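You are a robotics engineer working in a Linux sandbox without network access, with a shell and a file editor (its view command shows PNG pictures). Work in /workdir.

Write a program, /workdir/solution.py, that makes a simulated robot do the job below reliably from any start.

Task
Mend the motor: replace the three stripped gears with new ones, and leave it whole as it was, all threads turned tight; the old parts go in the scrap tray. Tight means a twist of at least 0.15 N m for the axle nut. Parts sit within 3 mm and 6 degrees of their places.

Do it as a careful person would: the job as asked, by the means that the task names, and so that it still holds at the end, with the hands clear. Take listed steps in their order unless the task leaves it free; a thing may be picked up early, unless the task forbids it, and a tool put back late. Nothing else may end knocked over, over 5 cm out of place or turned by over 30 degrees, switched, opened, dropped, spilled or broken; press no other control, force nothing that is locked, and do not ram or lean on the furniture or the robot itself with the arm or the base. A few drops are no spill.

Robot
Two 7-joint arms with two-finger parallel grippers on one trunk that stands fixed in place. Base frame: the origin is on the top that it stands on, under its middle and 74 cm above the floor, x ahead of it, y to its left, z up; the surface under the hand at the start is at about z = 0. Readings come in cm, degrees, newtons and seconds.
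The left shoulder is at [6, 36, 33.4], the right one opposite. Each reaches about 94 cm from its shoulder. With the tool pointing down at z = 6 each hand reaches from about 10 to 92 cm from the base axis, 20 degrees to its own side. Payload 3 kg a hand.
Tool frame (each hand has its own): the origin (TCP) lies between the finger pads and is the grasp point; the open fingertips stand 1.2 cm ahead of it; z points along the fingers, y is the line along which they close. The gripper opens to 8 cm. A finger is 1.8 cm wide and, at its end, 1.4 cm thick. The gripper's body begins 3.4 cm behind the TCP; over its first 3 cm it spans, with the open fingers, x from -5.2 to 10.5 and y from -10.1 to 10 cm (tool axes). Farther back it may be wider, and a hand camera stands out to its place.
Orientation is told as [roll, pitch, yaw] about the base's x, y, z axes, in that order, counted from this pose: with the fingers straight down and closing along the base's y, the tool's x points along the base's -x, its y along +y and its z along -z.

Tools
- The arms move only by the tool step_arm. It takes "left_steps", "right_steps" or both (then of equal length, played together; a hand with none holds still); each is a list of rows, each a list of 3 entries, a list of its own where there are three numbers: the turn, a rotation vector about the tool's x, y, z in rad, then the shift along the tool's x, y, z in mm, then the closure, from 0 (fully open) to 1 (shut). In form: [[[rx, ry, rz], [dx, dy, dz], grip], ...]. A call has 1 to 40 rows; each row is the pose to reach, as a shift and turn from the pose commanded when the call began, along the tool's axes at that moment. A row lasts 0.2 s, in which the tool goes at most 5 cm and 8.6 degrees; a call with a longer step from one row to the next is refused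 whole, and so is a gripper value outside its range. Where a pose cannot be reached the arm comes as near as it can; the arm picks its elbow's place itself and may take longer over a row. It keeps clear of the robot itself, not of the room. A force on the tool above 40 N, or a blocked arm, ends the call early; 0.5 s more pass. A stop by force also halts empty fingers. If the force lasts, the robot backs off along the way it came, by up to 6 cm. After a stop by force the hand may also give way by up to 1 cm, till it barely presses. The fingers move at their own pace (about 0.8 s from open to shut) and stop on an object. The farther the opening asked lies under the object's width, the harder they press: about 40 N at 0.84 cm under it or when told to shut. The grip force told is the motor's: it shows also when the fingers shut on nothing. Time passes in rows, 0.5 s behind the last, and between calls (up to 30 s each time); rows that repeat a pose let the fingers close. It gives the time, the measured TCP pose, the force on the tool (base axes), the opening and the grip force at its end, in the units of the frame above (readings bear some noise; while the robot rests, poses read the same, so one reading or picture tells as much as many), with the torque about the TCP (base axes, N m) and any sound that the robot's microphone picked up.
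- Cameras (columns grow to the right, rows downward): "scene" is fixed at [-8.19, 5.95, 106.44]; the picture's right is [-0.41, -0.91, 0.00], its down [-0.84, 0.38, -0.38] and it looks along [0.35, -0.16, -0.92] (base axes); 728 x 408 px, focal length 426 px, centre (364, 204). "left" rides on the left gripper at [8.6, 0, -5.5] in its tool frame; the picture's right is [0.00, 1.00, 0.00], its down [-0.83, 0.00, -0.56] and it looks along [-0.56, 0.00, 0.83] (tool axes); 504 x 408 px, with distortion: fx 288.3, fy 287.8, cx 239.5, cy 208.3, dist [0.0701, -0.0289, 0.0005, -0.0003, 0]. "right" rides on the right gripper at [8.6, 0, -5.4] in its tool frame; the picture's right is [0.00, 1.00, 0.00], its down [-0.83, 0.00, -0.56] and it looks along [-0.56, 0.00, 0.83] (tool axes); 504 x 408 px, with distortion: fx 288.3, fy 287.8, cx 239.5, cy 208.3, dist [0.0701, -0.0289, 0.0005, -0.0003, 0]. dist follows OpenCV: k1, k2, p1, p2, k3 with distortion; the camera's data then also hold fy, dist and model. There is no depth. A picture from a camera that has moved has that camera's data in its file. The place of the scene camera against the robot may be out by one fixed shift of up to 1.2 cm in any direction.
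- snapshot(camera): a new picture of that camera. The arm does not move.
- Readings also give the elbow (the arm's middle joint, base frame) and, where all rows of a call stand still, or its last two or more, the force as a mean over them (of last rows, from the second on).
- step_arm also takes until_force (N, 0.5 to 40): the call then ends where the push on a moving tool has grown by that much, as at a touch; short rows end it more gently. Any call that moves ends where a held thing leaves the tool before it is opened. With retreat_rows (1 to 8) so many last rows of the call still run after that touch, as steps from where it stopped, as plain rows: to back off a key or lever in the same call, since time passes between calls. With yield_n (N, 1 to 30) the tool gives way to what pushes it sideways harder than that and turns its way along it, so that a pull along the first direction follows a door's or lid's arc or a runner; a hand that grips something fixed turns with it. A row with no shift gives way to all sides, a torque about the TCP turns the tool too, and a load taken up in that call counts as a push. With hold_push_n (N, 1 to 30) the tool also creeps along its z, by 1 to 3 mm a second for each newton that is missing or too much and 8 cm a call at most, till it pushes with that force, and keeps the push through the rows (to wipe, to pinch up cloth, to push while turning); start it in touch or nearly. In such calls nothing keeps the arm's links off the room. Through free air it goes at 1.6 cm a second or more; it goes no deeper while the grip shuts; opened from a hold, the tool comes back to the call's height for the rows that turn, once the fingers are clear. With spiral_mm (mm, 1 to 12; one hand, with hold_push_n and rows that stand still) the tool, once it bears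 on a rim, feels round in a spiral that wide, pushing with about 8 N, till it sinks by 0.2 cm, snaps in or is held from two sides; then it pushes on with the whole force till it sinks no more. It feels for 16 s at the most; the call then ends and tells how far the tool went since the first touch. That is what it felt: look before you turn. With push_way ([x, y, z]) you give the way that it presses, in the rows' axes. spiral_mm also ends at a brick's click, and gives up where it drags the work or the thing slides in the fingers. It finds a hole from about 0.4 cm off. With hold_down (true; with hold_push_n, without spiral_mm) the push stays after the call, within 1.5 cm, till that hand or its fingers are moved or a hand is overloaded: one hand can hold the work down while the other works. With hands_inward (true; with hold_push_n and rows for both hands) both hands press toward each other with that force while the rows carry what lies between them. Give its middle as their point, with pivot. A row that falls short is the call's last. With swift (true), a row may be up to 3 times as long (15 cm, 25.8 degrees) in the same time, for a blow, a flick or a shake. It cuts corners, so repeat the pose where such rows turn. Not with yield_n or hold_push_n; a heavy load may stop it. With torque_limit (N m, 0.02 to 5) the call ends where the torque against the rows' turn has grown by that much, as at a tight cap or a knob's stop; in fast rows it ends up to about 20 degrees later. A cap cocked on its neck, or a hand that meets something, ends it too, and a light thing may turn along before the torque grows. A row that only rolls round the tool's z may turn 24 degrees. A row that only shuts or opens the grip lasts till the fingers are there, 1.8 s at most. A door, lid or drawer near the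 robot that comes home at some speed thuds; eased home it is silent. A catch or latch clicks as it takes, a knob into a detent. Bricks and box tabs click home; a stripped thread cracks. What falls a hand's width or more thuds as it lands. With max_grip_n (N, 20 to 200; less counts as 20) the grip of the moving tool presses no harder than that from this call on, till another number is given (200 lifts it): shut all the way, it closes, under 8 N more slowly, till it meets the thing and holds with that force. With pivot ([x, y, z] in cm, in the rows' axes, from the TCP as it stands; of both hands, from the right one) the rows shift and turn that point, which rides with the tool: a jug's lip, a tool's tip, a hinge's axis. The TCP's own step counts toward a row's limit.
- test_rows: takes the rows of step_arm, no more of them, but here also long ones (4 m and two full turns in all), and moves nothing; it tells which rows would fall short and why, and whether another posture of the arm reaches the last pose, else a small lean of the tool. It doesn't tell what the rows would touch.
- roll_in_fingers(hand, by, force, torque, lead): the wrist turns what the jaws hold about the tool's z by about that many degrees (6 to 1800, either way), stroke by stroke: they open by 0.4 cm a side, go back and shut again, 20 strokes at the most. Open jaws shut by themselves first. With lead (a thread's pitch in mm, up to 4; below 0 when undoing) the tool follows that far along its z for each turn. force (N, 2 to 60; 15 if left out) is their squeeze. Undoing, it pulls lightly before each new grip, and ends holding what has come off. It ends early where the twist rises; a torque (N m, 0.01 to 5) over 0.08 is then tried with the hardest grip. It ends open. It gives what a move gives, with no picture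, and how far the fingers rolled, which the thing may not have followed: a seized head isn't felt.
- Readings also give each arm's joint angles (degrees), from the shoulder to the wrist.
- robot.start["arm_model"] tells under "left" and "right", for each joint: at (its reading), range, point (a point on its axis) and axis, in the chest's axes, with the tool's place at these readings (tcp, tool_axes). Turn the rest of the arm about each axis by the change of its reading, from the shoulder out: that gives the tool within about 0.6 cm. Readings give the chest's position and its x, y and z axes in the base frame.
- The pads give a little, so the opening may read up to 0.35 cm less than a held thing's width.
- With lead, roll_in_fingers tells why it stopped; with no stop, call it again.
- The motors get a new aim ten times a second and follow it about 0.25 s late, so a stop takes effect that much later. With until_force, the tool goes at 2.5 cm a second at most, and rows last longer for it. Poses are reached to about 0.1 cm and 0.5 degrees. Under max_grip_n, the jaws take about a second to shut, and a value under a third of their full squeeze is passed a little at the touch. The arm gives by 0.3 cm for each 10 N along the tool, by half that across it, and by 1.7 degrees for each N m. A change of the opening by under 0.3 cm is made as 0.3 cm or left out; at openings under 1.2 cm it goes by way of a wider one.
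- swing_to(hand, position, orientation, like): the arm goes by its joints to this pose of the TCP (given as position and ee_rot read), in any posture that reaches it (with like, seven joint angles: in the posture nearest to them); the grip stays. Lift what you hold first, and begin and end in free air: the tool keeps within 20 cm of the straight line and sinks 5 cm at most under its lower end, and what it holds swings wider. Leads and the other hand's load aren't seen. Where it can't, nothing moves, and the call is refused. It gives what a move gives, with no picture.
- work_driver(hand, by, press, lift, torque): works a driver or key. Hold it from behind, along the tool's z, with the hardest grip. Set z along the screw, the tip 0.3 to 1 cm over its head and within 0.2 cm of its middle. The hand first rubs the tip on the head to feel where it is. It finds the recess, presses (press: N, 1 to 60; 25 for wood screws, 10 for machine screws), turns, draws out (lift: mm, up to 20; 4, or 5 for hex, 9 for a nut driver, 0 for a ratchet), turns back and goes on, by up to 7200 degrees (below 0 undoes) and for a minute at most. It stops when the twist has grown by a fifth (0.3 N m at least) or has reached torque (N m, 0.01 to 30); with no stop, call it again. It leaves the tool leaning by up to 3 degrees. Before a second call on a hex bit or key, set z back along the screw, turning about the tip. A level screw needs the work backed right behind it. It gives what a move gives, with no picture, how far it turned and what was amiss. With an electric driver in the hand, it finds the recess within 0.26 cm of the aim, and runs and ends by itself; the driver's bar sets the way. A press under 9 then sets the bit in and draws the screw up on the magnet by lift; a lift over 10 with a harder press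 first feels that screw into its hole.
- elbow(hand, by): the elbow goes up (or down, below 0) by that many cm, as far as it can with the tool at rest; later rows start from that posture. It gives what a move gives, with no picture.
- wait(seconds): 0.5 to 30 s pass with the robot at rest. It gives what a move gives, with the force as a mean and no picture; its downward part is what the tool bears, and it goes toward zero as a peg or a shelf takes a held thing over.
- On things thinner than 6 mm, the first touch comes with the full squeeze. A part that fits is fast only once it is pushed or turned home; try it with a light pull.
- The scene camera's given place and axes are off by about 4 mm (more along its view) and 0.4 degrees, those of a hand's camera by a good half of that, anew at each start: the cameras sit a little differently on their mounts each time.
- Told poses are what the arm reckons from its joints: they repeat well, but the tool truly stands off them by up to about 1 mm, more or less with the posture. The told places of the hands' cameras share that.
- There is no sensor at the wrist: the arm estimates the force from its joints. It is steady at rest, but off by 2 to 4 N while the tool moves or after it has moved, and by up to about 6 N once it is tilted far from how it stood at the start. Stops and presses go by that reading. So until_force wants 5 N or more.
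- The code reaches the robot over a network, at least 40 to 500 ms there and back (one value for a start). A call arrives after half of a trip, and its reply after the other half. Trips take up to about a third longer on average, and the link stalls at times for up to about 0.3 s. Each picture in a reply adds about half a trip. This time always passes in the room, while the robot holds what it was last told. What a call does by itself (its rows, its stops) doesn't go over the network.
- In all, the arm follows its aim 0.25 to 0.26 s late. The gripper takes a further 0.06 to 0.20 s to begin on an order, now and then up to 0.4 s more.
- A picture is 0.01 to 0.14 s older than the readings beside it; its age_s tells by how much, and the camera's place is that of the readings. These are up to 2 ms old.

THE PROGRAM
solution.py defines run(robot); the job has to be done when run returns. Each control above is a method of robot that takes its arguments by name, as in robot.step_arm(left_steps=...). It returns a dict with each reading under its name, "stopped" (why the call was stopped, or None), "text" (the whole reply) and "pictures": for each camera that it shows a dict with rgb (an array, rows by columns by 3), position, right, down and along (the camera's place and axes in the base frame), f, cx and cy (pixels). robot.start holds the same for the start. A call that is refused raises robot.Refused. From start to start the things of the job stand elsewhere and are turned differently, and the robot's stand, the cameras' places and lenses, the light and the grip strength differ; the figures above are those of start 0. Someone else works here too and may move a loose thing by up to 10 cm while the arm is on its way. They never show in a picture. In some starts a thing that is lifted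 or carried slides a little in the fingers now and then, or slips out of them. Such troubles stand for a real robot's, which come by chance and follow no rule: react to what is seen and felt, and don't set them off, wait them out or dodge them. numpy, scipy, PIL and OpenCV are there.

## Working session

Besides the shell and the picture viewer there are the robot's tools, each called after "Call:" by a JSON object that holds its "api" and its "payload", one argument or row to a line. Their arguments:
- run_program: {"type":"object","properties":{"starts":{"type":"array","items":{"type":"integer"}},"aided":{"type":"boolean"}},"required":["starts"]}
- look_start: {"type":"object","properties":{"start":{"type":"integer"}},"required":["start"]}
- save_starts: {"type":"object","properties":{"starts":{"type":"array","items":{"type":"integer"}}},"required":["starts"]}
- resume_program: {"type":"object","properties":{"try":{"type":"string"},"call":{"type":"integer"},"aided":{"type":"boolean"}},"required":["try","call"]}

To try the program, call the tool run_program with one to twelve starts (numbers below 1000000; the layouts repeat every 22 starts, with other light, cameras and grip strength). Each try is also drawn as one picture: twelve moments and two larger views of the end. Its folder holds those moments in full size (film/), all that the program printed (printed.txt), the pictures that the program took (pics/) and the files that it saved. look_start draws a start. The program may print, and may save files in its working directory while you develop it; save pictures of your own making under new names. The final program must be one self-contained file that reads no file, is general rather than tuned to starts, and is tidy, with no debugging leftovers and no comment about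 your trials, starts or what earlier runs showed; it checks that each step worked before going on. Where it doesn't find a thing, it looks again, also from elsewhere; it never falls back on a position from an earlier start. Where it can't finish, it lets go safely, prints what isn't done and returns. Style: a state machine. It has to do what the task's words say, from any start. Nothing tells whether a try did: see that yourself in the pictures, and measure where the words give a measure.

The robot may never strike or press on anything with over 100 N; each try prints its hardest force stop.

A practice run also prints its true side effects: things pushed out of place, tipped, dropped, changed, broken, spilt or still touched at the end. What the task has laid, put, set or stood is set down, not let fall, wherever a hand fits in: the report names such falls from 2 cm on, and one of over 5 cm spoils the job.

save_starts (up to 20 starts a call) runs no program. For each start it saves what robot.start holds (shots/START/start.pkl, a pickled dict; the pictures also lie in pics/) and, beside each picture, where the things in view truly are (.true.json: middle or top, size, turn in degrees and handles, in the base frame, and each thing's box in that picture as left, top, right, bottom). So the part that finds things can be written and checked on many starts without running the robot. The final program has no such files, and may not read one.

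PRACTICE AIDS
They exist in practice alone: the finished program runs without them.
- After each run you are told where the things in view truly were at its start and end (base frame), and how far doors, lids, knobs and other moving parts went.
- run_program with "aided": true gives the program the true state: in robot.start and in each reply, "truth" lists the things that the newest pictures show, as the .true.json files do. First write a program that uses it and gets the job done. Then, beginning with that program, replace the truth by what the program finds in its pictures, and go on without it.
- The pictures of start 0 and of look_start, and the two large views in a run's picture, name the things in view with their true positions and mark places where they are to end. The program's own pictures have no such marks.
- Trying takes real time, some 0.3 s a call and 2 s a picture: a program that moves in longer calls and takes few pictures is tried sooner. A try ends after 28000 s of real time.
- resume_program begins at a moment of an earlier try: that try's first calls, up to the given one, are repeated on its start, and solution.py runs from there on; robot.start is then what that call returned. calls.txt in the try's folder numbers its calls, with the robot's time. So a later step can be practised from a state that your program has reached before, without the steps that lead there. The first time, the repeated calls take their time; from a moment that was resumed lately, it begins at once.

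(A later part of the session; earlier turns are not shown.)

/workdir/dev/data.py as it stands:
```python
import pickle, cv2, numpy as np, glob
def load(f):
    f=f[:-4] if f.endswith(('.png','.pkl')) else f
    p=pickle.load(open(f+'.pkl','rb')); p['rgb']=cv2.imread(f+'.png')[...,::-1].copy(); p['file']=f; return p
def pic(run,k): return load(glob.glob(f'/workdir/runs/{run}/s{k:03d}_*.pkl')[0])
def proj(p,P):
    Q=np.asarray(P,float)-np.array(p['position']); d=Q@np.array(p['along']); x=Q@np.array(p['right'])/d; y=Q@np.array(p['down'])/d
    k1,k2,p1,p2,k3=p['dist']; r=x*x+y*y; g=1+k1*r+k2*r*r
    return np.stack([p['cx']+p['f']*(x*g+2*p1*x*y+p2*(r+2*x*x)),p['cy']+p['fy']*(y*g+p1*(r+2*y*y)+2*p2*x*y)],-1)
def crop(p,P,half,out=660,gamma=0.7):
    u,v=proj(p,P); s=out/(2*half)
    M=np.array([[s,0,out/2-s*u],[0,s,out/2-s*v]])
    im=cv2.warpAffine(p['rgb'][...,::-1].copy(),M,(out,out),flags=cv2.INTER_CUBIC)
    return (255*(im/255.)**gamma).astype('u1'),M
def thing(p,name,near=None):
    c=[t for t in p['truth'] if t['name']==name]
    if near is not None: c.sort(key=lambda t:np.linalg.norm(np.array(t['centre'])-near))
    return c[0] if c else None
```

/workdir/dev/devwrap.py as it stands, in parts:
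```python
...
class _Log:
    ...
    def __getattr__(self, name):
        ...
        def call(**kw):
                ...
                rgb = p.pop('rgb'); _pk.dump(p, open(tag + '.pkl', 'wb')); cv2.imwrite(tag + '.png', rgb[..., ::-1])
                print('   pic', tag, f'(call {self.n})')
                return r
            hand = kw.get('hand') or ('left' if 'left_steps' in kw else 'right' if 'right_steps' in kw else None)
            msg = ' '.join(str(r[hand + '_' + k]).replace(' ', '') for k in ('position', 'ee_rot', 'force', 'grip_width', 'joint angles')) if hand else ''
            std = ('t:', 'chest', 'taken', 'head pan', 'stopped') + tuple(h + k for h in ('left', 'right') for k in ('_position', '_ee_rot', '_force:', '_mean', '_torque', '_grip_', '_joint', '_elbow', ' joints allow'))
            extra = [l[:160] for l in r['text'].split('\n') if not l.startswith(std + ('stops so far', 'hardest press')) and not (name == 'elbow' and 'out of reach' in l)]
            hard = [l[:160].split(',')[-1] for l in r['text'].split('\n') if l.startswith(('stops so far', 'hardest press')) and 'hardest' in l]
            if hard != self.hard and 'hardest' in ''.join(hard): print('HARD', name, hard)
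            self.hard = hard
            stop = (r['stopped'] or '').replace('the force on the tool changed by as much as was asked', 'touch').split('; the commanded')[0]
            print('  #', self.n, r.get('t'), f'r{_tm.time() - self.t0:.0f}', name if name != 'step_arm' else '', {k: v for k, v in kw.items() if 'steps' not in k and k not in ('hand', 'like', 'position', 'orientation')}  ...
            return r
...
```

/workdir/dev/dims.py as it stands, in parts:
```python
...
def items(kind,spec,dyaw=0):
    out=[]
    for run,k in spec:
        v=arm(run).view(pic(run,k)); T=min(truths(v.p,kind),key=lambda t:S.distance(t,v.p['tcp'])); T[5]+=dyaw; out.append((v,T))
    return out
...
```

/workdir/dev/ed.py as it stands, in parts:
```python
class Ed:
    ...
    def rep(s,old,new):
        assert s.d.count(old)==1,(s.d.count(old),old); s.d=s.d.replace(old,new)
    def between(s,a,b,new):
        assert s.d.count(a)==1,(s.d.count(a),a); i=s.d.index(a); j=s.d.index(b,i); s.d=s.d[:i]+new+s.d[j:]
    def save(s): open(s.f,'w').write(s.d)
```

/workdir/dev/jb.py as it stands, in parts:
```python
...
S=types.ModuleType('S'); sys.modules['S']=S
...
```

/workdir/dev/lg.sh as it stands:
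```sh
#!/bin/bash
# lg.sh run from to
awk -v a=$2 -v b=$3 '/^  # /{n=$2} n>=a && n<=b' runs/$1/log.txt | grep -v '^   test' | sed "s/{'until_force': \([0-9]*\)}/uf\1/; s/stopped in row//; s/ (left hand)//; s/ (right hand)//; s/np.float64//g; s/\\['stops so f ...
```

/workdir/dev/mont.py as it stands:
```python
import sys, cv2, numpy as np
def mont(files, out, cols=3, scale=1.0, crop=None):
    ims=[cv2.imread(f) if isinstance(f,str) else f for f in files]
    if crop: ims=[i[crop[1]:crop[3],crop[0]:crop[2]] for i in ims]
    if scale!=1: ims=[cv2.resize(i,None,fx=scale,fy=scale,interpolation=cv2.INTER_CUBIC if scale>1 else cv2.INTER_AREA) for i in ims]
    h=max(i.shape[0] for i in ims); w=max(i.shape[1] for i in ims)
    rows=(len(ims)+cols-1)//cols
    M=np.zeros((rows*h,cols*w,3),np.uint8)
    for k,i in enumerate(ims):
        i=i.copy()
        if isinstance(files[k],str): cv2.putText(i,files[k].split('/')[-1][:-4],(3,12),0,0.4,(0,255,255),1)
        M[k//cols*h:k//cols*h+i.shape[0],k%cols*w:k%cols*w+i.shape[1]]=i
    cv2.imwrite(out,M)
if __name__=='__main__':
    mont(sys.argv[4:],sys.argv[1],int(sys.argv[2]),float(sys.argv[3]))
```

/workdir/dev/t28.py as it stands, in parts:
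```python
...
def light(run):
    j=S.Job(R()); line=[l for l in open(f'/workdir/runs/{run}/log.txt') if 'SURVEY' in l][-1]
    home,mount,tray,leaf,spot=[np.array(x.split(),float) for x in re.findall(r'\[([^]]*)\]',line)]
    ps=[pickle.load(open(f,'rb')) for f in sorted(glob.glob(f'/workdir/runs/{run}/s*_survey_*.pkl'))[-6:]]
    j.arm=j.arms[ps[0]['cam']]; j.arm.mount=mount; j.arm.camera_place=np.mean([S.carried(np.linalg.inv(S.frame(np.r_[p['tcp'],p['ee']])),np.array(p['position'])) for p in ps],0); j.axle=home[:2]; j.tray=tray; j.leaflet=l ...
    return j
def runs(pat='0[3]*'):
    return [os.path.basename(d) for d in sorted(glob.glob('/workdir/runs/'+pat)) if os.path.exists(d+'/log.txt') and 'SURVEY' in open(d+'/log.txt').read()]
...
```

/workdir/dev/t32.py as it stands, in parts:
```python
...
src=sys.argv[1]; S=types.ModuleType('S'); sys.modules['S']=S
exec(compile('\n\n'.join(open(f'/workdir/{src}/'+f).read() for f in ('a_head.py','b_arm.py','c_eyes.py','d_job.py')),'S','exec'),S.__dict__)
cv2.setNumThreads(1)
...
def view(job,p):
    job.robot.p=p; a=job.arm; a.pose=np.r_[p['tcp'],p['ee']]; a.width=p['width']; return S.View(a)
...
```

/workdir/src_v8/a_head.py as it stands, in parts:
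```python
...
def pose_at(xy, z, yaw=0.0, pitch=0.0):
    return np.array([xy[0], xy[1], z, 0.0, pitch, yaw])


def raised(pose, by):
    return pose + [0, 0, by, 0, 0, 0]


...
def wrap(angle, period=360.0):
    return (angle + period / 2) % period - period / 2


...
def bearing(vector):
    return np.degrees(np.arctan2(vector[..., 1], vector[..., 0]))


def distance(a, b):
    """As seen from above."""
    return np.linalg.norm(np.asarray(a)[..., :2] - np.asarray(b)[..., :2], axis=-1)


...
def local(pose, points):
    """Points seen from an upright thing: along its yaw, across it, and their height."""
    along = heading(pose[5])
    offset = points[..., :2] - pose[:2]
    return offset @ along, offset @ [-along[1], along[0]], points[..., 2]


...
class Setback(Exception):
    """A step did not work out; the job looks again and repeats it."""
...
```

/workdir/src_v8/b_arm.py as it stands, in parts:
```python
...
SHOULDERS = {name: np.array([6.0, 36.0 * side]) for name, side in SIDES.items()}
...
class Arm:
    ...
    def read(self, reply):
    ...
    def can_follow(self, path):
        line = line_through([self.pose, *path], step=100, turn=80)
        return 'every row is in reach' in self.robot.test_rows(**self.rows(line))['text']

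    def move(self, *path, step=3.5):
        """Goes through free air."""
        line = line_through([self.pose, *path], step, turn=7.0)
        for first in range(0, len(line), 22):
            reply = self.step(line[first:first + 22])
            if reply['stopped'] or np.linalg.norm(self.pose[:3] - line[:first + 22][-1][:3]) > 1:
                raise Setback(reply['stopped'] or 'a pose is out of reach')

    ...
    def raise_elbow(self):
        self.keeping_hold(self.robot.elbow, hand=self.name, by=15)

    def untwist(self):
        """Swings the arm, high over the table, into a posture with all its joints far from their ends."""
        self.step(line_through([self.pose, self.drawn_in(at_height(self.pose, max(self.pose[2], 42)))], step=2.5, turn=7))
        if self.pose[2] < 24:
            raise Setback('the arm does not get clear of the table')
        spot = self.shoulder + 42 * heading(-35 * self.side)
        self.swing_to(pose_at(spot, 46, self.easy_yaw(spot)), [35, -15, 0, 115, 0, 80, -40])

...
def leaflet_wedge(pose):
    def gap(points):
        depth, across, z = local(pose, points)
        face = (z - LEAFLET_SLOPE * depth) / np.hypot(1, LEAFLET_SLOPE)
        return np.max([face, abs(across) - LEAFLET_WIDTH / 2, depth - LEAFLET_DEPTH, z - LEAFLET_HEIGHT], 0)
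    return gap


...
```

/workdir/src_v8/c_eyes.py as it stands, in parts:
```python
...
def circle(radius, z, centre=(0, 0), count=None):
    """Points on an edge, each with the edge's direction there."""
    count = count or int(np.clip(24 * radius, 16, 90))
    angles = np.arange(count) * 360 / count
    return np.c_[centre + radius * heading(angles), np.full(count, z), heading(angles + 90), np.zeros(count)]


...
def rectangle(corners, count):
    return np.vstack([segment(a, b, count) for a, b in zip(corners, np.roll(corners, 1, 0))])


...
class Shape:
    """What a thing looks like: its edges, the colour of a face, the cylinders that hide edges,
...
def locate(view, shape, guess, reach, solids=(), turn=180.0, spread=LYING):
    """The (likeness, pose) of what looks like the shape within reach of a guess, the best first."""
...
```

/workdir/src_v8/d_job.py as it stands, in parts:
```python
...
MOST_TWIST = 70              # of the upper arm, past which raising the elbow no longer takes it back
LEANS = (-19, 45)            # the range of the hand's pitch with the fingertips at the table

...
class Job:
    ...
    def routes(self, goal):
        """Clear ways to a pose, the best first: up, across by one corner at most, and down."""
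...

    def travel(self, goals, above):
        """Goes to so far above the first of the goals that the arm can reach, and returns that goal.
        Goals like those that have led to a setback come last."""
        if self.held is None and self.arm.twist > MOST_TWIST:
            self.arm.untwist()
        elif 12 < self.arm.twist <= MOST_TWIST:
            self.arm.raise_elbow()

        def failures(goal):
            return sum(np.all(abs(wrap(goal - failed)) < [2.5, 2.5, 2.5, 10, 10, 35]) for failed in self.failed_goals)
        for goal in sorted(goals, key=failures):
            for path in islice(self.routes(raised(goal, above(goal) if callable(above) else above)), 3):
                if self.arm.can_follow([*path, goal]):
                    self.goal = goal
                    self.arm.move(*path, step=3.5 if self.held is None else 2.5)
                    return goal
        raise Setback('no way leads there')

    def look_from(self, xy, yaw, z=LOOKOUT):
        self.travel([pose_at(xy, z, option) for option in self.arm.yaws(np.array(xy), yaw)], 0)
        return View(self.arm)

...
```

```bash
cd /workdir && dev/lg.sh 037_start262 226 255 230
```

```text
  # 228 521.1 r933   [20.44,-28.84,9.76] [-0.2,-19.1,-150.0] [-0.4,-0.8,1.0] 5.72 [60.7,37.7,15.2,104.0,16.0,36.4,-90.1]  
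   pic s037_reach_for_loose_part_new (call 229)
STATE grasp new gear
  # 230 523.0 r937   [20.11,-28.75,5.95] [0.0,-18.6,-150.0] [-1.1,0.5,0.7] 5.72 [61.2,41.9,15.2,103.5,15.2,32.6,-90.4]  
  # 231 525.2 r939  uf7 [20.18,-28.76,3.79] [0.0,-19.3,-150.0] [0.1,0.4,0.3] 5.72 [60.5,44.8,15.9,102.6,15.5,30.7,-91.6]  
  # 233 526.7 r942   [20.2,-28.76,3.8] [0.1,-19.3,-150.0] [0.0,0.4,0.4] 4.22 [60.5,44.8,15.9,102.6,15.5,30.6,-91.6]  
STATE lift new gear
  # 234 528.2 r944   [20.17,-28.74,6.3] [0.0,-19.3,-150.0] [-0.3,0.0,-0.1] 4.22 [60.0,41.7,16.3,103.7,15.3,32.6,-90.7]  
  # 235 529.2 r946   [20.19,-28.76,8.78] [0.0,-19.3,-150.0] [-0.3,-0.3,-0.7] 4.22 [59.6,38.8,16.6,104.4,15.1,34.7,-89.8]  
STATE carry new gear
   pic s038_carry_new (call 236)
  . HELD [ -0.47   0.01  -1.43   8.69 -17.3  153.1 ] [ -0.26   0.01  -1.5    8.64 -17.33 153.28]
STATE set_aside new gear
  # 237 531.2 r951 elbow {'by': 15} [20.18,-28.79,8.78] [0.1,-19.3,-150.0] [-0.2,-0.4,-0.5] 4.22 [59.6,38.8,16.6,104.4,15.1,34.6,-89.8]  
  # 239 536.6 r962   [26.26,4.55,28.8] [0.2,-19.6,-61.2] [-0.1,-1.3,-1.0] 4.22 [43.0,-38.5,16.9,166.4,21.2,32.7,-19.1]  
  # 240 542.3 r972   [56.89,45.95,28.93] [0.3,-19.5,77.1] [-1.4,0.4,-1.7] 4.22 [-94.2,-45.3,81.7,131.7,35.0,52.1,44.0]  
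  # 241 545.2 r978   [60.03,49.75,7.49] [0.0,-19.3,89.7] [-0.8,-0.5,-0.8] 4.22 [-125.5,-56.3,118.5,123.7,52.5,36.1,50.0]  
   pic s039_set_aside_new (call 242)
  . HELD [ -0.26   0.01  -1.5    8.64 -17.33 153.28] [ -0.37   0.01  -1.46   8.64 -17.33 153.27]
  # 243 546.8 r982   [60.02,49.89,4.89] [0.0,-19.3,90.2] [-1.3,-1.1,0.3] 4.22 [-128.0,-58.5,121.8,122.3,54.9,34.4,49.8]  
  # 244 548.9 r985  uf7 [60.04,49.86,2.52] [0.0,-19.3,90.2] [-1.3,0.1,-0.5] 4.22 [-130.0,-60.6,124.7,120.9,56.9,32.8,49.3]  
  # 245 552.2 r990  uf6 [60.4,49.7,1.54] [-0.3,-19.0,90.3] [-1.4,0.0,-1.2] 4.22 [-131.0,-61.5,126.0,119.7,58.0,32.2,49.2] STOP  13: the arm was blocked (forearm on something outside) ['the left forearm leant on something, up to 44
  # 246 553.9 r992   [60.38,49.74,1.49] [-0.4,-19.0,90.3] [-1.4,-0.1,-0.8] 5.42 [-131.1,-61.5,126.1,119.7,58.2,32.0,49.0]  ['the left forearm leant on something, up to 10 N']
  # 247 555.2 r993   [60.35,49.79,7.42] [-0.3,-19.0,90.3] [-1.4,-1.2,-1.0] 5.42 [-125.7,-57.0,118.3,122.9,53.5,36.8,50.0]  ['the left forearm leant on something, up to 7 N']
   pic s040_set_aside_new (call 248)
STATE next_move new gear
STATE reach_for_loose_part new gear
  # 249 559.0 r997   [60.36,49.77,42.07] [-0.3,-19.0,90.3] [-2.0,-0.3,-1.9] 5.72 [-105.7,-43.8,76.9,109.6,27.3,72.9,54.7]  
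  # 250 563.7 r1002 swing_to  [40.35,11.9,46.02] [0.2,0.0,-75.0] [-0.1,0.0,0.0] 5.72 [33.9,-25.5,0.9,125.8,0.3,79.5,-40.3]  
  # 252 568.8 r1009   [60.22,49.69,23.34] [-0.3,0.3,-25.5] [-0.5,-0.7,0.0] 5.72 [7.9,9.7,-22.6,122.5,4.9,49.2,-43.1]  
  # 253 570.3 r1011   [60.39,49.64,7.42] [-0.2,-0.1,-25.1] [-0.2,-1.3,-0.5] 5.72 [5.6,28.4,-18.6,124.0,18.0,30.1,-51.6]  
   pic s041_reach_for_loose_part_new (call 254)
STATE grasp new gear
  # 255 572.0 r1014   [60.31,49.69,3.62] [0.3,0.0,-25.6] [-0.2,-0.8,0.8] 5.72 [3.7,33.5,-16.0,122.9,19.9,25.8,-53.4]  
```

```bash
cd /workdir && cat > dev/fk.py <<'EOF'
import pickle,numpy as np
from scipy.spatial.transform import Rotation as Ro
M=pickle.load(open('/workdir/shots/0/start.pkl','rb'))['arm_model']
def fk(q,name='left'):
    m=M[name]; P=np.array(m['point']+[m['tcp']],float); A=np.array(m['axis'],float)
    for k in range(7):
        R=Ro.from_rotvec(A[k]*np.radians(q[k]-m['at'][k])).as_matrix()
        P[k+1:]=(P[k+1:]-P[k])@R.T+P[k]; A[k+1:]=A[k+1:]@R.T
    return P+[0,0,33.4],A
if __name__=='__main__':
    np.set_printoptions(precision=1,suppress=True,linewidth=200)
    for q in ([-131.0,-61.5,126.0,119.7,58.0,32.2,49.2],[-106.3,-64.1,112.4,122.7,59.3,47.4,61.1],[35.7,21.7,-17.8,156.3,66.5,7.1,-141.0],[-41.1,-17.1,123.0,149.8,35.6,24.9,99.4]):
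        P,A=fk(q); print('upper',P[2],'elbow',P[3],'fore end',P[4],'wrist',P[6],'tcp',P[7],'axis6',A[5])
EOF
python dev/fk.py; grep -h SURVEY runs/033_start207/log.txt runs/033_start174/log.txt | cut -c1-250
```

```text
upper [24.2 15.  48.5] elbow [30.8 17.7 44.2] fore end [53.7 37.5 19.2] wrist [60.4 46.4 11. ] tcp [60.4 49.7  1.6] axis6 [-0.7  0.7  0.2]
upper [14.   8.7 47.2] elbow [21.7  9.5 44.4] fore end [52.5 25.1 25.7] wrist [60.3 32.5 17. ] tcp [60.4 35.6  7.5] axis6 [-0.5  0.8  0.3]
upper [15.5 29.2 62.8] elbow [22.9 27.  59.9] fore end [33.9 27.7 22.2] wrist [39.9 34.1 11.5] tcp [39.9 34.1  1.5] axis6 [-0.7  0.7 -0. ]
upper [-1.  29.9 63.6] elbow [ 0.3 21.9 62.3] fore end [11.   1.7 30.3] wrist [16.6 -5.  19.6] tcp [16.6 -5.   9.6] axis6 [0.8 0.6 0. ]
  . SURVEY [14.93 -8.03  5.    0.    0.   10.06] [-0.24  0.05 -0.25 -0.22  0.24  0.32] [22.29 15.55 -0.   -0.01 -0.01 82.13] [33.19 -7.25 -0.   -0.    0.01  2.12] [42. 26.]
  . SURVEY [15.01  1.96  5.    0.06  0.04 10.22] [ 0.02 -0.18 -0.07 -0.11 -0.19 -0.27] [24.04 25.44  0.    0.   -0.01 85.46] [33.5   4.45  0.    0.02 -0.06 -0.09] [48. 42.]
```

```bash
cd /workdir && cat > dev/t43.py <<'EOF'
import glob,re,sys,numpy as np,pickle
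from fk import fk
rows=[]
for d in sorted(sum([glob.glob('/workdir/runs/'+p) for p in sys.argv[1:]],[])):
    txt=open(d+'/log.txt').read()
    if 'SURVEY' not in txt: continue
    line=[l for l in txt.split('\n') if 'SURVEY' in l][-1]
    home,mount,tray,leaf,spot=[np.array(x.split(),float) for x in re.findall(r'\[([^]]*)\]',line)]
    name='right' if home[1]>8 else 'left'; side=1 if name=='left' else -1
    st='';on=False
    for l in txt.split('\n'):
        if 'SURVEY' in l: on=True
        if l.startswith('STATE'): st=' '.join(l.split()[1:3])
        elif l.startswith('  # ') and on:
            m=re.findall(r'\[([-0-9.,]+)\]',l)
            j=[x for x in m if x.count(',')==6]; p=[x for x in m if x.count(',')==2]
            if j and len(p)>=3:
                j=np.array(j[0].split(','),float); pos=np.array(p[-3].split(','),float); rot=np.array(p[-2].split(','),float)
                rows.append(dict(run=d[-12:],n=l.split()[1],st=st,j=j,pos=pos,rot=rot,name=name,side=side,leaf=leaf,axle=home[:2],leant='leant' in l))
pickle.dump(rows,open('/workdir/v/rows.pkl','wb')); print(len(rows))
EOF
cd dev && python t43.py '03[3-8]*' && cat > t44.py <<'EOF'
from jb import *
from fk import fk
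rows=pickle.load(open('/workdir/v/rows.pkl','rb'))
out=[]
for r in rows:
    P,A=fk(r['j'],r['name'])
    pts=np.linspace(P[3],P[4],12)
    # link5 bulge lies along joint 6's axis
    g=S.leaflet_wedge(r['leaf'])
    r['axis']=g(pts).min(); r['plus']=g(pts[5:]+7*A[5]).min(); r['minus']=g(pts[5:]-7*A[5]).min()
for r in rows:
    if r['leant']: print('LEANT',r['run'],r['n'],r['st'],r['pos'],round(r['axis'],1),round(r['plus'],1),round(r['minus'],1))
best={}
for r in rows:
    k=(r['run'],r['st']); v=min(r['axis']-5,r['plus']-3)
    if k not in best or v<best[k][0]: best[k]=(v,r)
for v,r in sorted(best.values(),key=lambda e:e[0])[:30]:
    print(r['run'],r['n'],r['st'],r['pos'],r['rot'],r['j'][[2,6]],round(r['axis'],1),round(r['plus'],1),round(r['minus'],1))
EOF
python t44.py
```

```text
18371
LEANT 033_start174 327 grasp axle [39.98 34.14  1.5 ] 10.7 15.1 6.2
LEANT 033_start207 226 set_aside new [60.14 35.76  7.76] 6.7 12.2 2.1
LEANT 033_start207 228 set_aside new [60.45 35.65  7.51] 6.7 11.9 2.1
LEANT 033_start207 231 recover new [60.37 35.62  9.51] 6.7 12.7 2.6
LEANT 037_start262 245 set_aside new [60.4  49.7   1.54] 5.3 10.3 0.3
LEANT 037_start262 246 set_aside new [60.38 49.74  1.49] 5.4 10.3 0.4
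LEANT 037_start262 247 set_aside new [60.35 49.79  7.42] 6.7 11.3 3.0
033_start191 520 set_aside spacer [61.96 43.86  2.42] [  0.1  -0.3 -36.6] [-61.2 -88.5] 4.1 8.7 2.2
037_start262 245 set_aside new [60.4  49.7   1.54] [ -0.3 -19.   90.3] [126.   49.2] 5.3 10.3 0.3
033_start207 226 set_aside new [60.14 35.76  7.76] [ -0.2 -18.6  90.1] [111.9  61.2] 6.7 12.2 2.1
033_start207 231 recover new [60.37 35.62  9.51] [ -0.7 -18.2  90.3] [109.8  61.4] 6.7 12.7 2.6
033_start174 306 grasp spacer [62.06 43.92  1.43] [  0.1  -0.2 -30.1] [-25.  -62.5] 9.8 15.1 5.5
037_start257 325 grasp axle [54.09 43.77  1.57] [  0.1   0.1 -50.3] [-32.  -94.2] 9.8 14.4 4.8
033_start191 327 grasp spacer [59.66 48.79  1.42] [  0.2  -0.3 -33. ] [-39.9 -82.6] 10.0 14.9 6.4
037_start252 311 grasp retaining [ 52.17 -16.02   4.15] [ -0.4  40.  -36.3] [ 6.1 28.3] 14.6 8.1 21.1
033_start201 147 scrap stripped [24.08 30.67  2.7 ] [-0.2 36.3 -0.3] [-11.2  -3. ] 10.1 15.9 11.3
037_start257 328 lift axle [54.11 43.78  4.08] [  0.1   0.1 -50.8] [-35.7 -91.5] 10.2 15.7 5.5
034_start201 295 grasp hub [42.02 35.9   7.95] [  0.    0.  -44.8] [-54.9 -65.8] 10.2 17.2 7.1
037_start252 309 reach_for_loose_part retaining [ 52.13 -16.01   7.96] [ -0.4  40.  -35.8] [ 6.  29.7] 14.8 8.3 21.3
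037_start252 315 lift retaining [ 52.19 -16.06   4.41] [  0.2  39.8 -35.9] [ 6.2 27.9] 14.8 8.3 21.3
033_start210 328 grasp spacer [59.3  34.43  1.73] [  0.3  29.8 116.3] [-27.6  42.8] 10.4 12.4 9.3
037_start252 129 set_aside retaining [ 52.2  -16.04   1.96] [ -0.5  40.1 -36.6] [12.2 30.3] 15.0 8.5 21.5
033_start210 331 lift spacer [59.28 34.4   4.21] [  0.3  29.8 116.3] [-28.8  45.8] 10.6 12.8 9.7
033_start174 327 grasp axle [39.98 34.14  1.5 ] [  0.2   0.  -93.7] [ -17.8 -141. ] 10.7 15.1 6.2
033_start191 328 lift spacer [59.7  48.82  3.86] [  0.2  -0.3 -33. ] [-43.4 -81.3] 10.7 15.0 7.7
033_start174 309 lift spacer [62.1  43.93  3.87] [ -0.1   0.2 -30.1] [-27.4 -60.4] 10.8 16.0 6.2
033_start191 319 search spacer [59.07 48.72  7.29] [0. 0. 0.] [-52.4 -48.5] 10.8 15.5 8.5
034_start201 318 grasp spacer [52.07 45.92  1.33] [  0.   -0.2 -30.2] [-32.1 -79.9] 10.8 16.0 6.1
034_start208 328 grasp retaining [ 52.02 -15.92   1.97] [ -0.5  40.  -35.6] [15.5 31.7] 15.4 8.8 21.9
035_start231 1146 search new [49.7  33.96 10.11] [ -0.3   0.1 -59.8] [-16.3 -62.1] 10.9 17.9 8.7
037_start252 133 reach_into_motor stripped [ 52.17 -16.08   7.96] [ -0.5  40.1 -36.6] [12.6 32.4] 15.4 8.9 21.8
034_start208 329 lift retaining [ 52.   -15.92   4.43] [ -0.5  39.9 -35.6] [15.8 32.4] 15.4 8.9 21.9
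033_start207 245 grasp new [63.9  38.01  3.57] [  0.2   0.  -13.3] [129.1 -52.5] 11.0 16.5 7.6
034_start208 130 set_aside retaining [ 52.04 -15.91   1.94] [  0.   40.  -36.3] [14.6 31. ] 15.5 9.0 21.9
036_start245 159 scrap stripped [23.82 30.84  2.69] [  0.5  36.2 -14.8] [-10.   -2.5] 11.0 14.5 13.7
036_start240 71 set_aside spacer [62.   43.87  1.39] [ 0.2 -0.2  8.2] [-21.2 -20.5] 11.1 16.5 6.3
034_start201 154 scrap stripped [24.09 30.7   2.67] [  0.1  35.6 -15. ] [-17.   -5.3] 11.1 13.9 13.5
```

```bash
cd /workdir/dev && cat > t45.py <<'EOF'
from jb import *
rows=pickle.load(open('/workdir/v/rows.pkl','rb'))
W,H=1000,500; im=np.full((H,W,3),255,'u1'); seen=set()
for r in rows:
    if r['pos'][2]>12 or S.distance(r['pos'],r['axle'])<9 or r['run'][:3]=='033': continue
    sh=S.SHOULDERS[r['name']]; b=S.bearing(r['pos'][:2]-sh)
    wy=b+r['side']*r['j'][6]; yaw=wy+S.wrap(r['rot'][2]-wy)
    q=r['side']*(yaw-b); d=S.distance(r['pos'],sh)
    col=(0,0,255) if r['pos'][0]>44 else (255,0,0) if d>36 else (0,160,0)
    cv2.circle(im,(int(W*0.6+q*2.6),int(H/2-r['j'][2]*1.5)),2,col,-1)
    if abs(r['j'][2])>60 and r['pos'][0]>40 and (r['run'],r['st']) not in seen:
        seen.add((r['run'],r['st'])); print(r['run'],r['n'],r['st'],r['pos'],r['rot'],round(q),r['j'][[2,6]])
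for q in range(-200,150,50): cv2.putText(im,str(q),(int(W*0.6+q*2.6),H-5),0,0.4,(0,0,0))
for t in range(-150,151,50): cv2.putText(im,str(t),(2,int(H/2-t*1.5)),0,0.4,(0,0,0))
cv2.imwrite('/workdir/v/m.png',im)
EOF
python t45.py | head -40
```

```text
034_start191 283 lift hub [41.93 35.9  10.42] [  0.1  -0.1 -60.4] -60 [-64.1 -54.8]
034_start201 294 grasp hub [41.95 35.89 10.05] [ -0.1   0.  -44.9] -45 [-71.6 -42.1]
034_start201 298 lift hub [42.07 35.88 10.42] [ -0.3   0.  -45.4] -45 [-88.9 -26.7]
035_start229 254 set_aside new [64.03 27.86  7.64] [  1.   39.7 150.1] -202 [-153.7 -196.4]
037_start257 252 reach_for_loose_part retaining [54.02 58.35  7.92] [ 0.2 40.1 59.2] 34 [-130.9   42.8]
037_start257 254 grasp retaining [54.11 58.25  4.26] [ 0.2 40.  59.3] 34 [-133.    42.8]
037_start257 258 lift retaining [54.04 58.29  4.37] [-0.3 39.6 59. ] 34 [-132.4   42.9]
037_start257 278 grasp hub [42.08 35.98 10.08] [ -0.1  -0.1 -44.8] -45 [-94.6 -22.2]
037_start257 282 lift hub [42.09 35.95 10.37] [  0.1   0.2 -44.8] -45 [-89.7 -24.3]
037_start257 299 reach_for_loose_part spacer [52.02 49.88  7.22] [ -0.1   0.2 -60.1] -77 [-132.5  -44.7]
037_start257 301 grasp spacer [52.01 50.03  3.6 ] [ -0.1  -0.3 -59.7] -77 [-138.6  -39.9]
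037_start257 305 lift spacer [51.87 50.01  3.85] [  0.2   0.1 -60.1] -77 [-138.7  -39.9]
037_start262 241 set_aside new [60.03 49.75  7.49] [  0.  -19.3  89.7] 75 [118.5  50. ]
```

View /workdir/v/m.png

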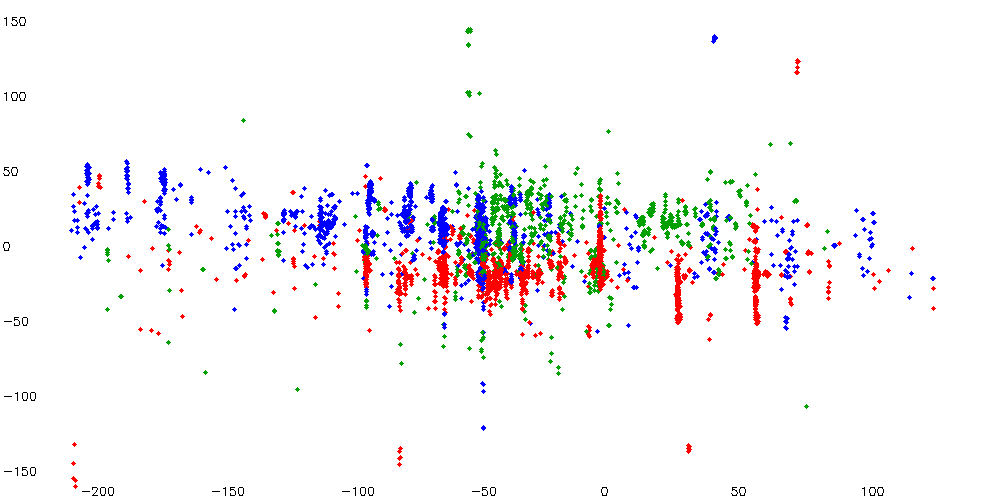

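```bash
cd /workdir && python - <<'EOF'
import sys; sys.path.insert(0,'dev')
from ed import Ed
e=Ed('d_job.py')
e.between("    def travel(self, goals, above):","    def look_from(",'''    def way_to(self, goals, above):
        """The first of the goals that the arm can reach, and a path to so far above it.
        Goals like those that have led to a setback come last."""
        def failures(goal):
            return sum(np.all(abs(wrap(goal - failed)) < [2.5, 2.5, 2.5, 10, 10, 35]) for failed in self.failed_goals)
        for goal in sorted(goals, key=failures):
            for path in islice(self.routes(raised(goal, above(goal) if callable(above) else above)), 3):
                if self.arm.can_follow([*path, goal]):
                    return goal, path
        raise Setback('no way leads there')

    def travel(self, goals, above):
        """Goes to so far above one of the goals and returns that goal.
        Far out, the arm does not go down with its elbow rolled over, since the forearm would hang low."""
        arm, step = self.arm, 3.5 if self.held is None else 2.5
        if self.held is None and arm.twist > MOST_TWIST:
            arm.untwist()
        elif 12 < arm.twist <= MOST_TWIST:
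            arm.raise_elbow()
        for untwisted in (False, True):
            self.goal, path = self.way_to(goals, above)
            if distance(self.goal, arm.shoulder) < FAR_OUT:
                break
            arm.move(*path[:-1], step=step)
            path = path[-1:]
            if arm.twist <= MOST_TWIST:
                break
            if untwisted:
                raise Setback('the elbow rolls over on the way')
            print('ROLLED OVER', arm.joints)  # dev
            arm.untwist()
        arm.move(*path, step=step)
        return self.goal

''')
e.rep("""LEANS = (-19, 45) ""","""FAR_OUT = 50                 # distance from the shoulder past which the forearm reaches over other things
LEANS = (-19, 45) """)
e.save()
e=Ed('../dev/devwrap.py')
e.rep("""            if hard != self.hard and 'hardest' in ''.join(hard): print('HARD', name, hard)
""","""            if hard != self.hard and hard: print('HARD', name, hard)
            if 'leant' in r['text']: print('LEANT')
""")
e.save()
EOF
dev/lg.sh 038_start269 128 152 200; dev/lg.sh 038_start264 40 52 200; dev/lg.sh 038_start264 203 222 200
```

```text
  # 128 407.6 r722   [11.58,-7.94,9.76] [0.1,-0.1,179.6] [1.0,0.8,0.4] 4.22 [68.4,10.3,13.3,148.3,-5.9,21.7,-93.5]  
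STATE lift stripped gear
  # 129 409.4 r725   [11.55,-7.9,12.24] [0.1,-0.1,179.5] [1.8,-0.9,0.5] 4.22 [67.5,6.1,14.7,148.6,-3.2,25.5,-95.5]  
  # 130 411.1 r728   [11.51,-7.89,18.8] [0.1,-0.1,179.5] [1.1,-2.9,0.3] 4.22 [67.0,-4.2,16.0,147.7,2.2,36.3,-99.3]  
STATE carry stripped gear
   pic s020_carry_stripped (call 131)
  . HELD [ 0.    0.02 -1.46 -0.1   0.1  -0.07] [ 0.    0.01 -1.46 -0.1   0.1   0.08]
STATE scrap stripped gear
  # 132 414.4 r736 elbow {'by': 15} [11.51,-7.91,18.8] [0.1,-0.1,179.5] [1.2,-2.9,0.4] 4.22 [67.0,-4.2,15.9,147.7,2.2,36.3,-99.3]  
  # 134 418.8 r742   [23.3,9.7,13.95] [0.2,-0.1,-90.3] [3.3,0.1,0.9] 4.22 [48.0,-16.5,10.9,171.5,7.1,24.7,-38.3]  
   pic s021_scrap_stripped (call 135)
  # 136 421.1 r747   [23.4,9.77,5.26] [0.2,-0.2,-89.8] [1.0,-2.2,-0.1] 4.22 [46.5,7.2,6.0,169.2,-13.6,3.4,-23.7]  
  # 137 423.0 r749  uf7 [23.39,9.6,4.29] [0.2,-0.1,-89.8] [0.6,-1.1,0.9] 4.22 [50.2,10.0,2.0,168.4,-16.3,1.5,-21.5] STOP  6: touch 
  # 138 426.4 r754  uf6 [23.39,9.71,3.2] [0.2,-0.1,-89.8] [2.1,-1.0,1.1] 4.22 [53.4,12.9,-1.5,167.7,-17.3,-0.8,-20.5] STOP  13: touch 
  # 139 428.1 r756  uf6 [23.3,9.66,2.8] [0.1,0.2,-89.9] [1.6,-2.1,3.5] 4.22 [54.5,13.9,-2.3,167.3,-17.4,-1.2,-20.3] STOP  5: touch 
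scrap: something lies in the way
STATE recover stripped gear
   pic s022_recover_stripped (call 140)
  # 142 431.0 r762   [23.31,9.72,9.45] [0.1,0.2,-89.8] [1.8,-0.3,-0.6] 4.22 [42.8,-4.7,15.3,171.0,4.5,13.7,-36.2]  
STATE carry stripped gear
   pic s023_carry_stripped (call 143)
TUMBLED IN HAND 0.4866837501900347 [  23.31    9.31    8.25   34.44   -5.62 -171.09]
  . HELD [ 0.    0.01 -1.46 -0.1   0.1   0.08] [  0.41  -0.    -1.2   34.63  -5.75 -81.31]
STATE scrap stripped gear
  # 144 435.6 r774 elbow {'by': 15} [23.32,9.7,9.44] [0.1,0.1,-89.9] [1.8,-0.4,-0.5] 4.22 [42.9,-4.7,15.3,171.0,4.5,13.6,-36.2]  
  # 146 438.6 r780   [23.33,7.74,20.16] [-0.1,24.8,-90.3] [0.5,-1.6,0.9] 4.22 [37.3,-13.8,26.9,151.5,-5.7,63.1,-24.4]  
   pic s024_scrap_stripped (call 147)
  # 148 442.3 r787 elbow {'by': 15} [23.32,7.75,20.15] [-0.1,24.7,-90.3] [0.5,-1.4,0.8] 4.22 [37.3,-13.8,26.8,151.5,-5.7,63.0,-24.4]  
  # 150 444.5 r791   [23.26,11.63,13.9] [-0.4,35.5,-90.0] [1.6,-0.2,1.0] 4.22 [34.5,-2.1,28.4,152.8,-16.0,62.4,-15.6]  
  # 151 446.5 r795   [23.47,11.64,5.32] [-0.2,34.8,-89.8] [1.4,0.4,-0.1] 4.22 [34.4,15.0,24.9,151.0,-29.3,51.1,-3.6]  
  # 152 449.0 r801  uf7 [23.3,11.58,2.96] [-0.2,34.7,-89.7] [1.3,-0.3,0.1] 4.22 [35.4,19.8,23.0,149.7,-33.0,48.9,-0.3]  
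  # 40 234.8 r432   [14.92,-7.96,19.95] [0.5,-0.5,19.5] [-0.3,1.2,0.0] 1.84 [39.8,-5.7,39.2,145.7,5.0,39.4,94.5]  
  # 41 235.6 r433   [14.91,-7.98,20.44] [0.5,-0.5,19.5] [1.2,0.6,-1.1] 1.84 [39.9,-6.3,39.2,145.4,5.5,40.2,94.1]  
  # 42 240.2 r442   [14.94,-8.03,20.39] [0.1,-0.2,-118.0] [0.3,-0.7,1.8] 1.84 [49.3,-5.8,29.5,145.9,4.6,39.1,-42.8]  
STATE carry axle nut
   pic s007_carry_axle (call 43)
  . HELD [-0.03 -0.05 -1.55 -0.5   0.5  -0.  ] [ 0.07 -0.02 -1.55 -0.5   0.5   0.28]
STATE set_aside axle nut
  # 44 242.9 r448 elbow {'by': 15} [14.94,-8.01,20.42] [0.1,-0.2,-118.4] [1.0,-0.8,0.6] 1.84 [49.4,-5.9,29.5,145.9,4.6,39.1,-43.3]  
  # 46 248.1 r456   [49.35,26.76,20.49] [0.5,-0.5,-20.9] [-1.1,0.5,0.4] 1.84 [5.7,-6.3,6.5,147.2,0.5,38.5,-9.1]  
  # 47 250.5 r460   [56.0,30.03,7.62] [0.8,-0.6,-6.6] [0.3,-0.1,1.9] 1.19 [3.6,20.1,2.9,136.6,-4.6,22.8,3.9]  
   pic s008_set_aside_axle (call 48)
TUMBLED IN HAND 0.1359375297317143 [ 55.43  30.18   4.    16.42  -6.52 -56.67]
set_aside: the part is not seen in the fingers
STATE recover axle nut
   pic s009_recover_axle (call 49)
  # 51 254.4 r469   [55.97,30.04,7.61] [0.8,-0.5,-6.6] [1.2,-0.1,1.6] 0.0 [3.6,20.1,2.9,136.6,-4.6,22.8,3.9] STOP  1: the held thing left the tool 
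recover: the part has left the fingers
STATE recover axle nut
   pic s010_recover_axle (call 52)
  # 203 494.8 r826   [16.63,-5.07,18.87] [0.3,0.0,49.7] [0.4,-0.8,-0.8] 4.21 [-1.7,-32.0,80.3,147.8,44.7,48.3,93.0]  
STATE carry stripped gear
   pic s034_carry_stripped (call 204)
  . HELD [-0.01 -0.02 -1.45 -0.21 -0.06  9.86] [ 0.06 -0.03 -1.45 -0.21 -0.06 10.32]
STATE scrap stripped gear
  # 206 500.7 r837   [25.02,12.49,16.81] [0.2,-0.1,-89.9] [-0.8,0.3,0.3] 4.21 [29.1,-27.8,28.5,172.4,22.9,34.4,-54.3]  
  # 207 501.5 r839   [25.11,12.4,15.08] [0.2,-0.1,-89.8] [0.2,0.5,1.0] 4.18 [28.5,-23.1,29.4,172.6,22.8,29.6,-54.0]  
   pic s035_scrap_stripped (call 208)
  # 209 503.5 r843   [25.07,12.42,6.43] [0.1,0.3,-90.4] [1.3,1.3,0.4] 4.18 [14.7,3.4,30.9,171.4,-18.4,6.2,-26.5]  
  # 210 505.7 r846  uf7 [24.99,12.47,4.05] [0.1,0.3,-90.0] [0.1,0.7,2.0] 4.18 [31.0,10.8,8.1,167.6,-44.9,2.6,-6.1]  
  # 211 507.8 r849  uf6 [25.1,12.38,3.46] [0.1,0.2,-89.9] [0.3,-0.1,1.2] 4.18 [33.4,12.7,4.9,166.3,-49.6,1.7,-2.2] STOP  8: touch 
  # 212 509.0 r851  uf6 [25.06,12.42,3.44] [0.4,0.1,-89.9] [-0.6,1.0,1.5] 4.18 [35.1,12.7,2.9,166.3,-51.3,1.2,-0.7] STOP  3: touch 
scrap: something lies in the way
STATE recover stripped gear
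   pic s036_recover_stripped (call 213)
  # 215 511.4 r856   [25.04,12.39,9.45] [0.5,0.1,-89.9] [0.5,0.5,0.2] 4.18 [13.0,-7.8,45.3,172.5,21.7,13.9,-53.1]  
STATE carry stripped gear
   pic s037_carry_stripped (call 216)
  . HELD [ 0.06 -0.03 -1.45 -0.21 -0.06 10.32] [ 0.34 -0.05 -1.85 -0.21 -0.16 10.07]
STATE scrap stripped gear
  # 217 513.1 r859 elbow {'by': 15} [25.05,12.38,9.44] [0.4,0.1,-89.9] [0.6,0.5,0.2] 4.18 [13.0,-7.7,45.2,172.5,21.7,13.8,-53.0]  
  # 219 516.0 r863   [23.9,7.95,20.18] [-0.2,24.9,-90.3] [0.7,0.5,0.5] 4.18 [8.1,-21.2,55.9,151.3,5.5,63.0,-34.9]  
   pic s038_scrap_stripped (call 220)
  # 221 518.8 r870 elbow {'by': 15} [23.89,7.97,20.19] [-0.3,24.9,-90.3] [0.8,0.3,-0.5] 4.18 [45.9,-12.7,17.2,151.3,-8.5,63.4,-23.0]  
```

```bash
cd /workdir/dev && cat > t46.py <<'EOF'
from t28 import *
for run in runs('03[4678]*'):
    j=light(run); fs=sorted(glob.glob(f'/workdir/runs/{run}/s*_scrap_*.pkl'))
    t=[t for f in fs[:2] for t in pickle.load(open(f,'rb'))['truth'] or [] if t['name'] in('scrap tray','mot scrap')]
    if not t: continue
    t=t[0]; c=np.array(t.get('centre',t.get('top')))
    a,b,_=S.local(S.pose_at(c,0,t['yaw']),j.tray[:3])
    print(run[-3:],c[:2],round(a,2),round(b,2),round(S.wrap(j.tray[5]-t['yaw'],180),1),end=' | ')
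print(t)
EOF
python t46.py; cd ..; python dev/mont.py v/m.png 3 0.8 runs/038_start269/s001*.png runs/038_start269/s02[123]*.png runs/038_start264/s035*.png runs/038_start264/s036*.png
```

```text
155 [21.4 12.5] -0.04 0.23 0.8 | 157 [19.9 27.4] 0.18 0.1 -1.5 | 159 [23.1 17.3] -0.2 0.18 0.9 | 165 [25.9 27.8] 0.79 0.22 -0.1 | 170 [21.7 16.3] 0.08 0.31 0.1 | 180 [24.6 22.5] 0.36 0.1 -0.8 | 184 [24.4 27.1] 0.74 0.06 -0.1 | 190 [22.8 16.9] 0.07 0.03 -0.1 | 191 [23.5 27.6] 0.73 0.47 0.6 | 201 [19.9 27.4] 0.72 0.23 -1.2 | 207 [22.4 16.1] 0.61 -0.06 0.1 | 208 [25.  32.9] -0.17 0.14 0.2 | 240 [24.  25.9] 0.48 0.32 0.3 | 241 [24.  13.7] 0.02 0.05 -0.2 | 242 [23.6 16.8] 0.06 -0.06 0.2 | 243 [21.4 12.5] 0.39 0.05 0.1 | 244 [22.  15.1] 0.05 0.26 0.6 | 245 [19.9 27.4] 0.64 0.11 -1.3 | 246 [24.6 22.5] 0.36 0.02 0.0 | 247 [23.1 17.3] 0.76 0.3 -1.1 | 248 [20.5 17.9] 0.43 -0.03 -1.3 | 249 [18.2 17.6] 0.16 0.14 -0.4 | 250 [24.4 27.1] 0.76 0.03 -0.0 | 251 [22.4 16.1] 0.63 0.12 -0.0 | 244 [22.  15.1] 0.22 -0.02 -0.5 | 252 [25.  32.9] 0.03 0.09 1.4 | 253 [25.9 27.8] 0.01 0.17 -0.1 | 254 [22.1 25.6] 0.18 -0.11 -0.0 | 255 [20.  13.9] 0.35 0.09 -0.0 | 256 [22.8 16.9] 0.72 0.44 -0.8 | 257 [23.5 27.6] -0.01 0.11 1.3 | 258 [21.7 16.3] 0.11 -0.02 -0.3 | 259 [18.6 15.3] 0.08 0.03 -0.1 | 260 [24.2 14.8] 0.07 0.19 0.3 | 261 [19.4 16. ] 0.29 -0.08 -0.2 | 262 [24.  25.9] 0.71 0.18 -0.3 | 244 [22.  15.1] -0.02 0.16 0.7 | 263 [24.  13.7] -0.03 0.25 0.8 | 264 [23.6 16.8] 0.11 0.24 0.6 | 265 [21.4 12.5] 0.35 0.03 0.4 | 266 [22.  15.1] 0.06 0.12 0.7 | 267 [19.9 27.4] 0.72 0.16 -0.4 | 268 [24.6 22.5] 0.21 0.2 0.1 | 269 [23.1 17.3] 0.73 0.15 -1.4 | 270 [20.5 17.9] 0.46 0.08 -1.1 | 271 [18.2 17.6] 0.22 0.08 -0.3 | 272 [24.4 27.1] 0.67 0.33 0.1 | 273 [22.4 16.1] 0.55 -0.03 0.1 | {'name': 'mot scrap', 'top': [22.4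, 16.1, 0.4], 'size': [19.4, 12.4], 'yaw': -98.0}
```

View /workdir/v/m.png

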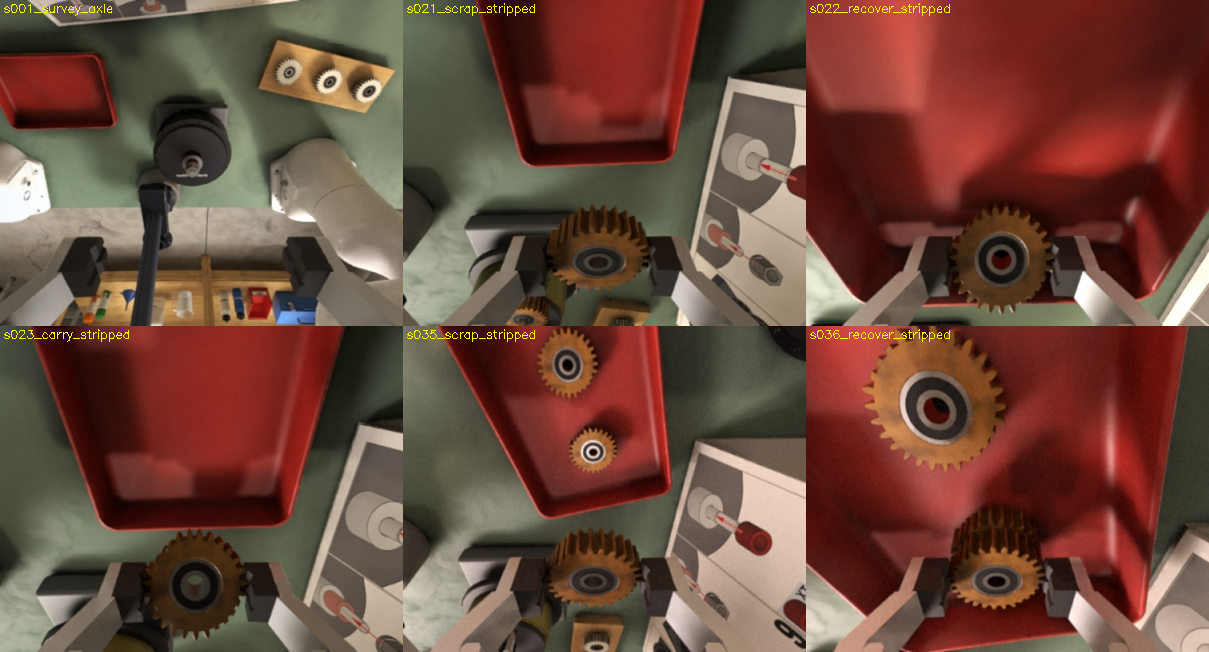

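```bash
cd /workdir/dev && cat > t47.py <<'EOF'
from t28 import *
C=S.CORNERS
def rect(size,z,n=20): return S.rectangle(np.c_[C*np.array(size)/2,np.full(4,z)],n)
models={'now':[rect((20,13),3)],'foot':[rect((20,13),3),rect((20,13),0)],'rims':[rect((20,13),3),rect((19.4,12.4),3)],
 'all':[rect((20,13),3),rect((19.4,12.4),3),rect((20,13),0)]}
res={k:[] for k in models}
for run in runs('03[678]*'):
    j=light(run); fs=sorted(glob.glob(f'/workdir/runs/{run}/s*_scrap_*.pkl'))
    t=[t for f in fs[:2] for t in pickle.load(open(f,'rb'))['truth'] or [] if t['name'] in('scrap tray','mot scrap')]
    if not t: continue
    t=t[0]; c=np.array(t.get('centre',t.get('top')))
    sv=sorted(glob.glob(f'/workdir/runs/{run}/s*_survey_*.pkl'))[-6:]
    vs=[view(j,load(f)) for f in sv[:3]]
    for k,m in models.items():
        sh=S.Shape(m,180,'red',np.c_[S.TRAY.face,S.TRAY.face],enough=0.3)
        f=S.locate(vs[0],sh,S.pose_at(j.axle+[8,0],0),36)
        if not f: res[k].append([9,9,9,0]); continue
        p=f[0][1]
        a,b,_=S.local(S.pose_at(c,0,t['yaw']),p[:3]); res[k].append([a,b,S.wrap(p[5]-t['yaw'],180),f[0][0]])
for k,r in res.items():
    r=np.array(r); print(k,r.mean(0),r.std(0),abs(r).max(0),r[:,3].min())
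EOF
python t47.py
```

```text
now [ 0.34  0.13 -0.14  0.85] [0.33 0.15 0.61 0.03] [0.95 0.4  1.67 0.9 ] 0.7731434599957406
foot [-0.04  0.19 -0.38  0.74] [0.17 0.28 0.85 0.03] [0.42 0.72 2.45 0.79] 0.6705039440281396
rims [ 0.24  0.23 -0.01  0.83] [0.25 0.14 0.48 0.02] [0.96 0.5  1.18 0.87] 0.7785804460496114
all [ 0.06  0.2  -0.01  0.75] [0.19 0.2  0.88 0.03] [0.69 0.51 2.23 0.81] 0.6416204290686192
```

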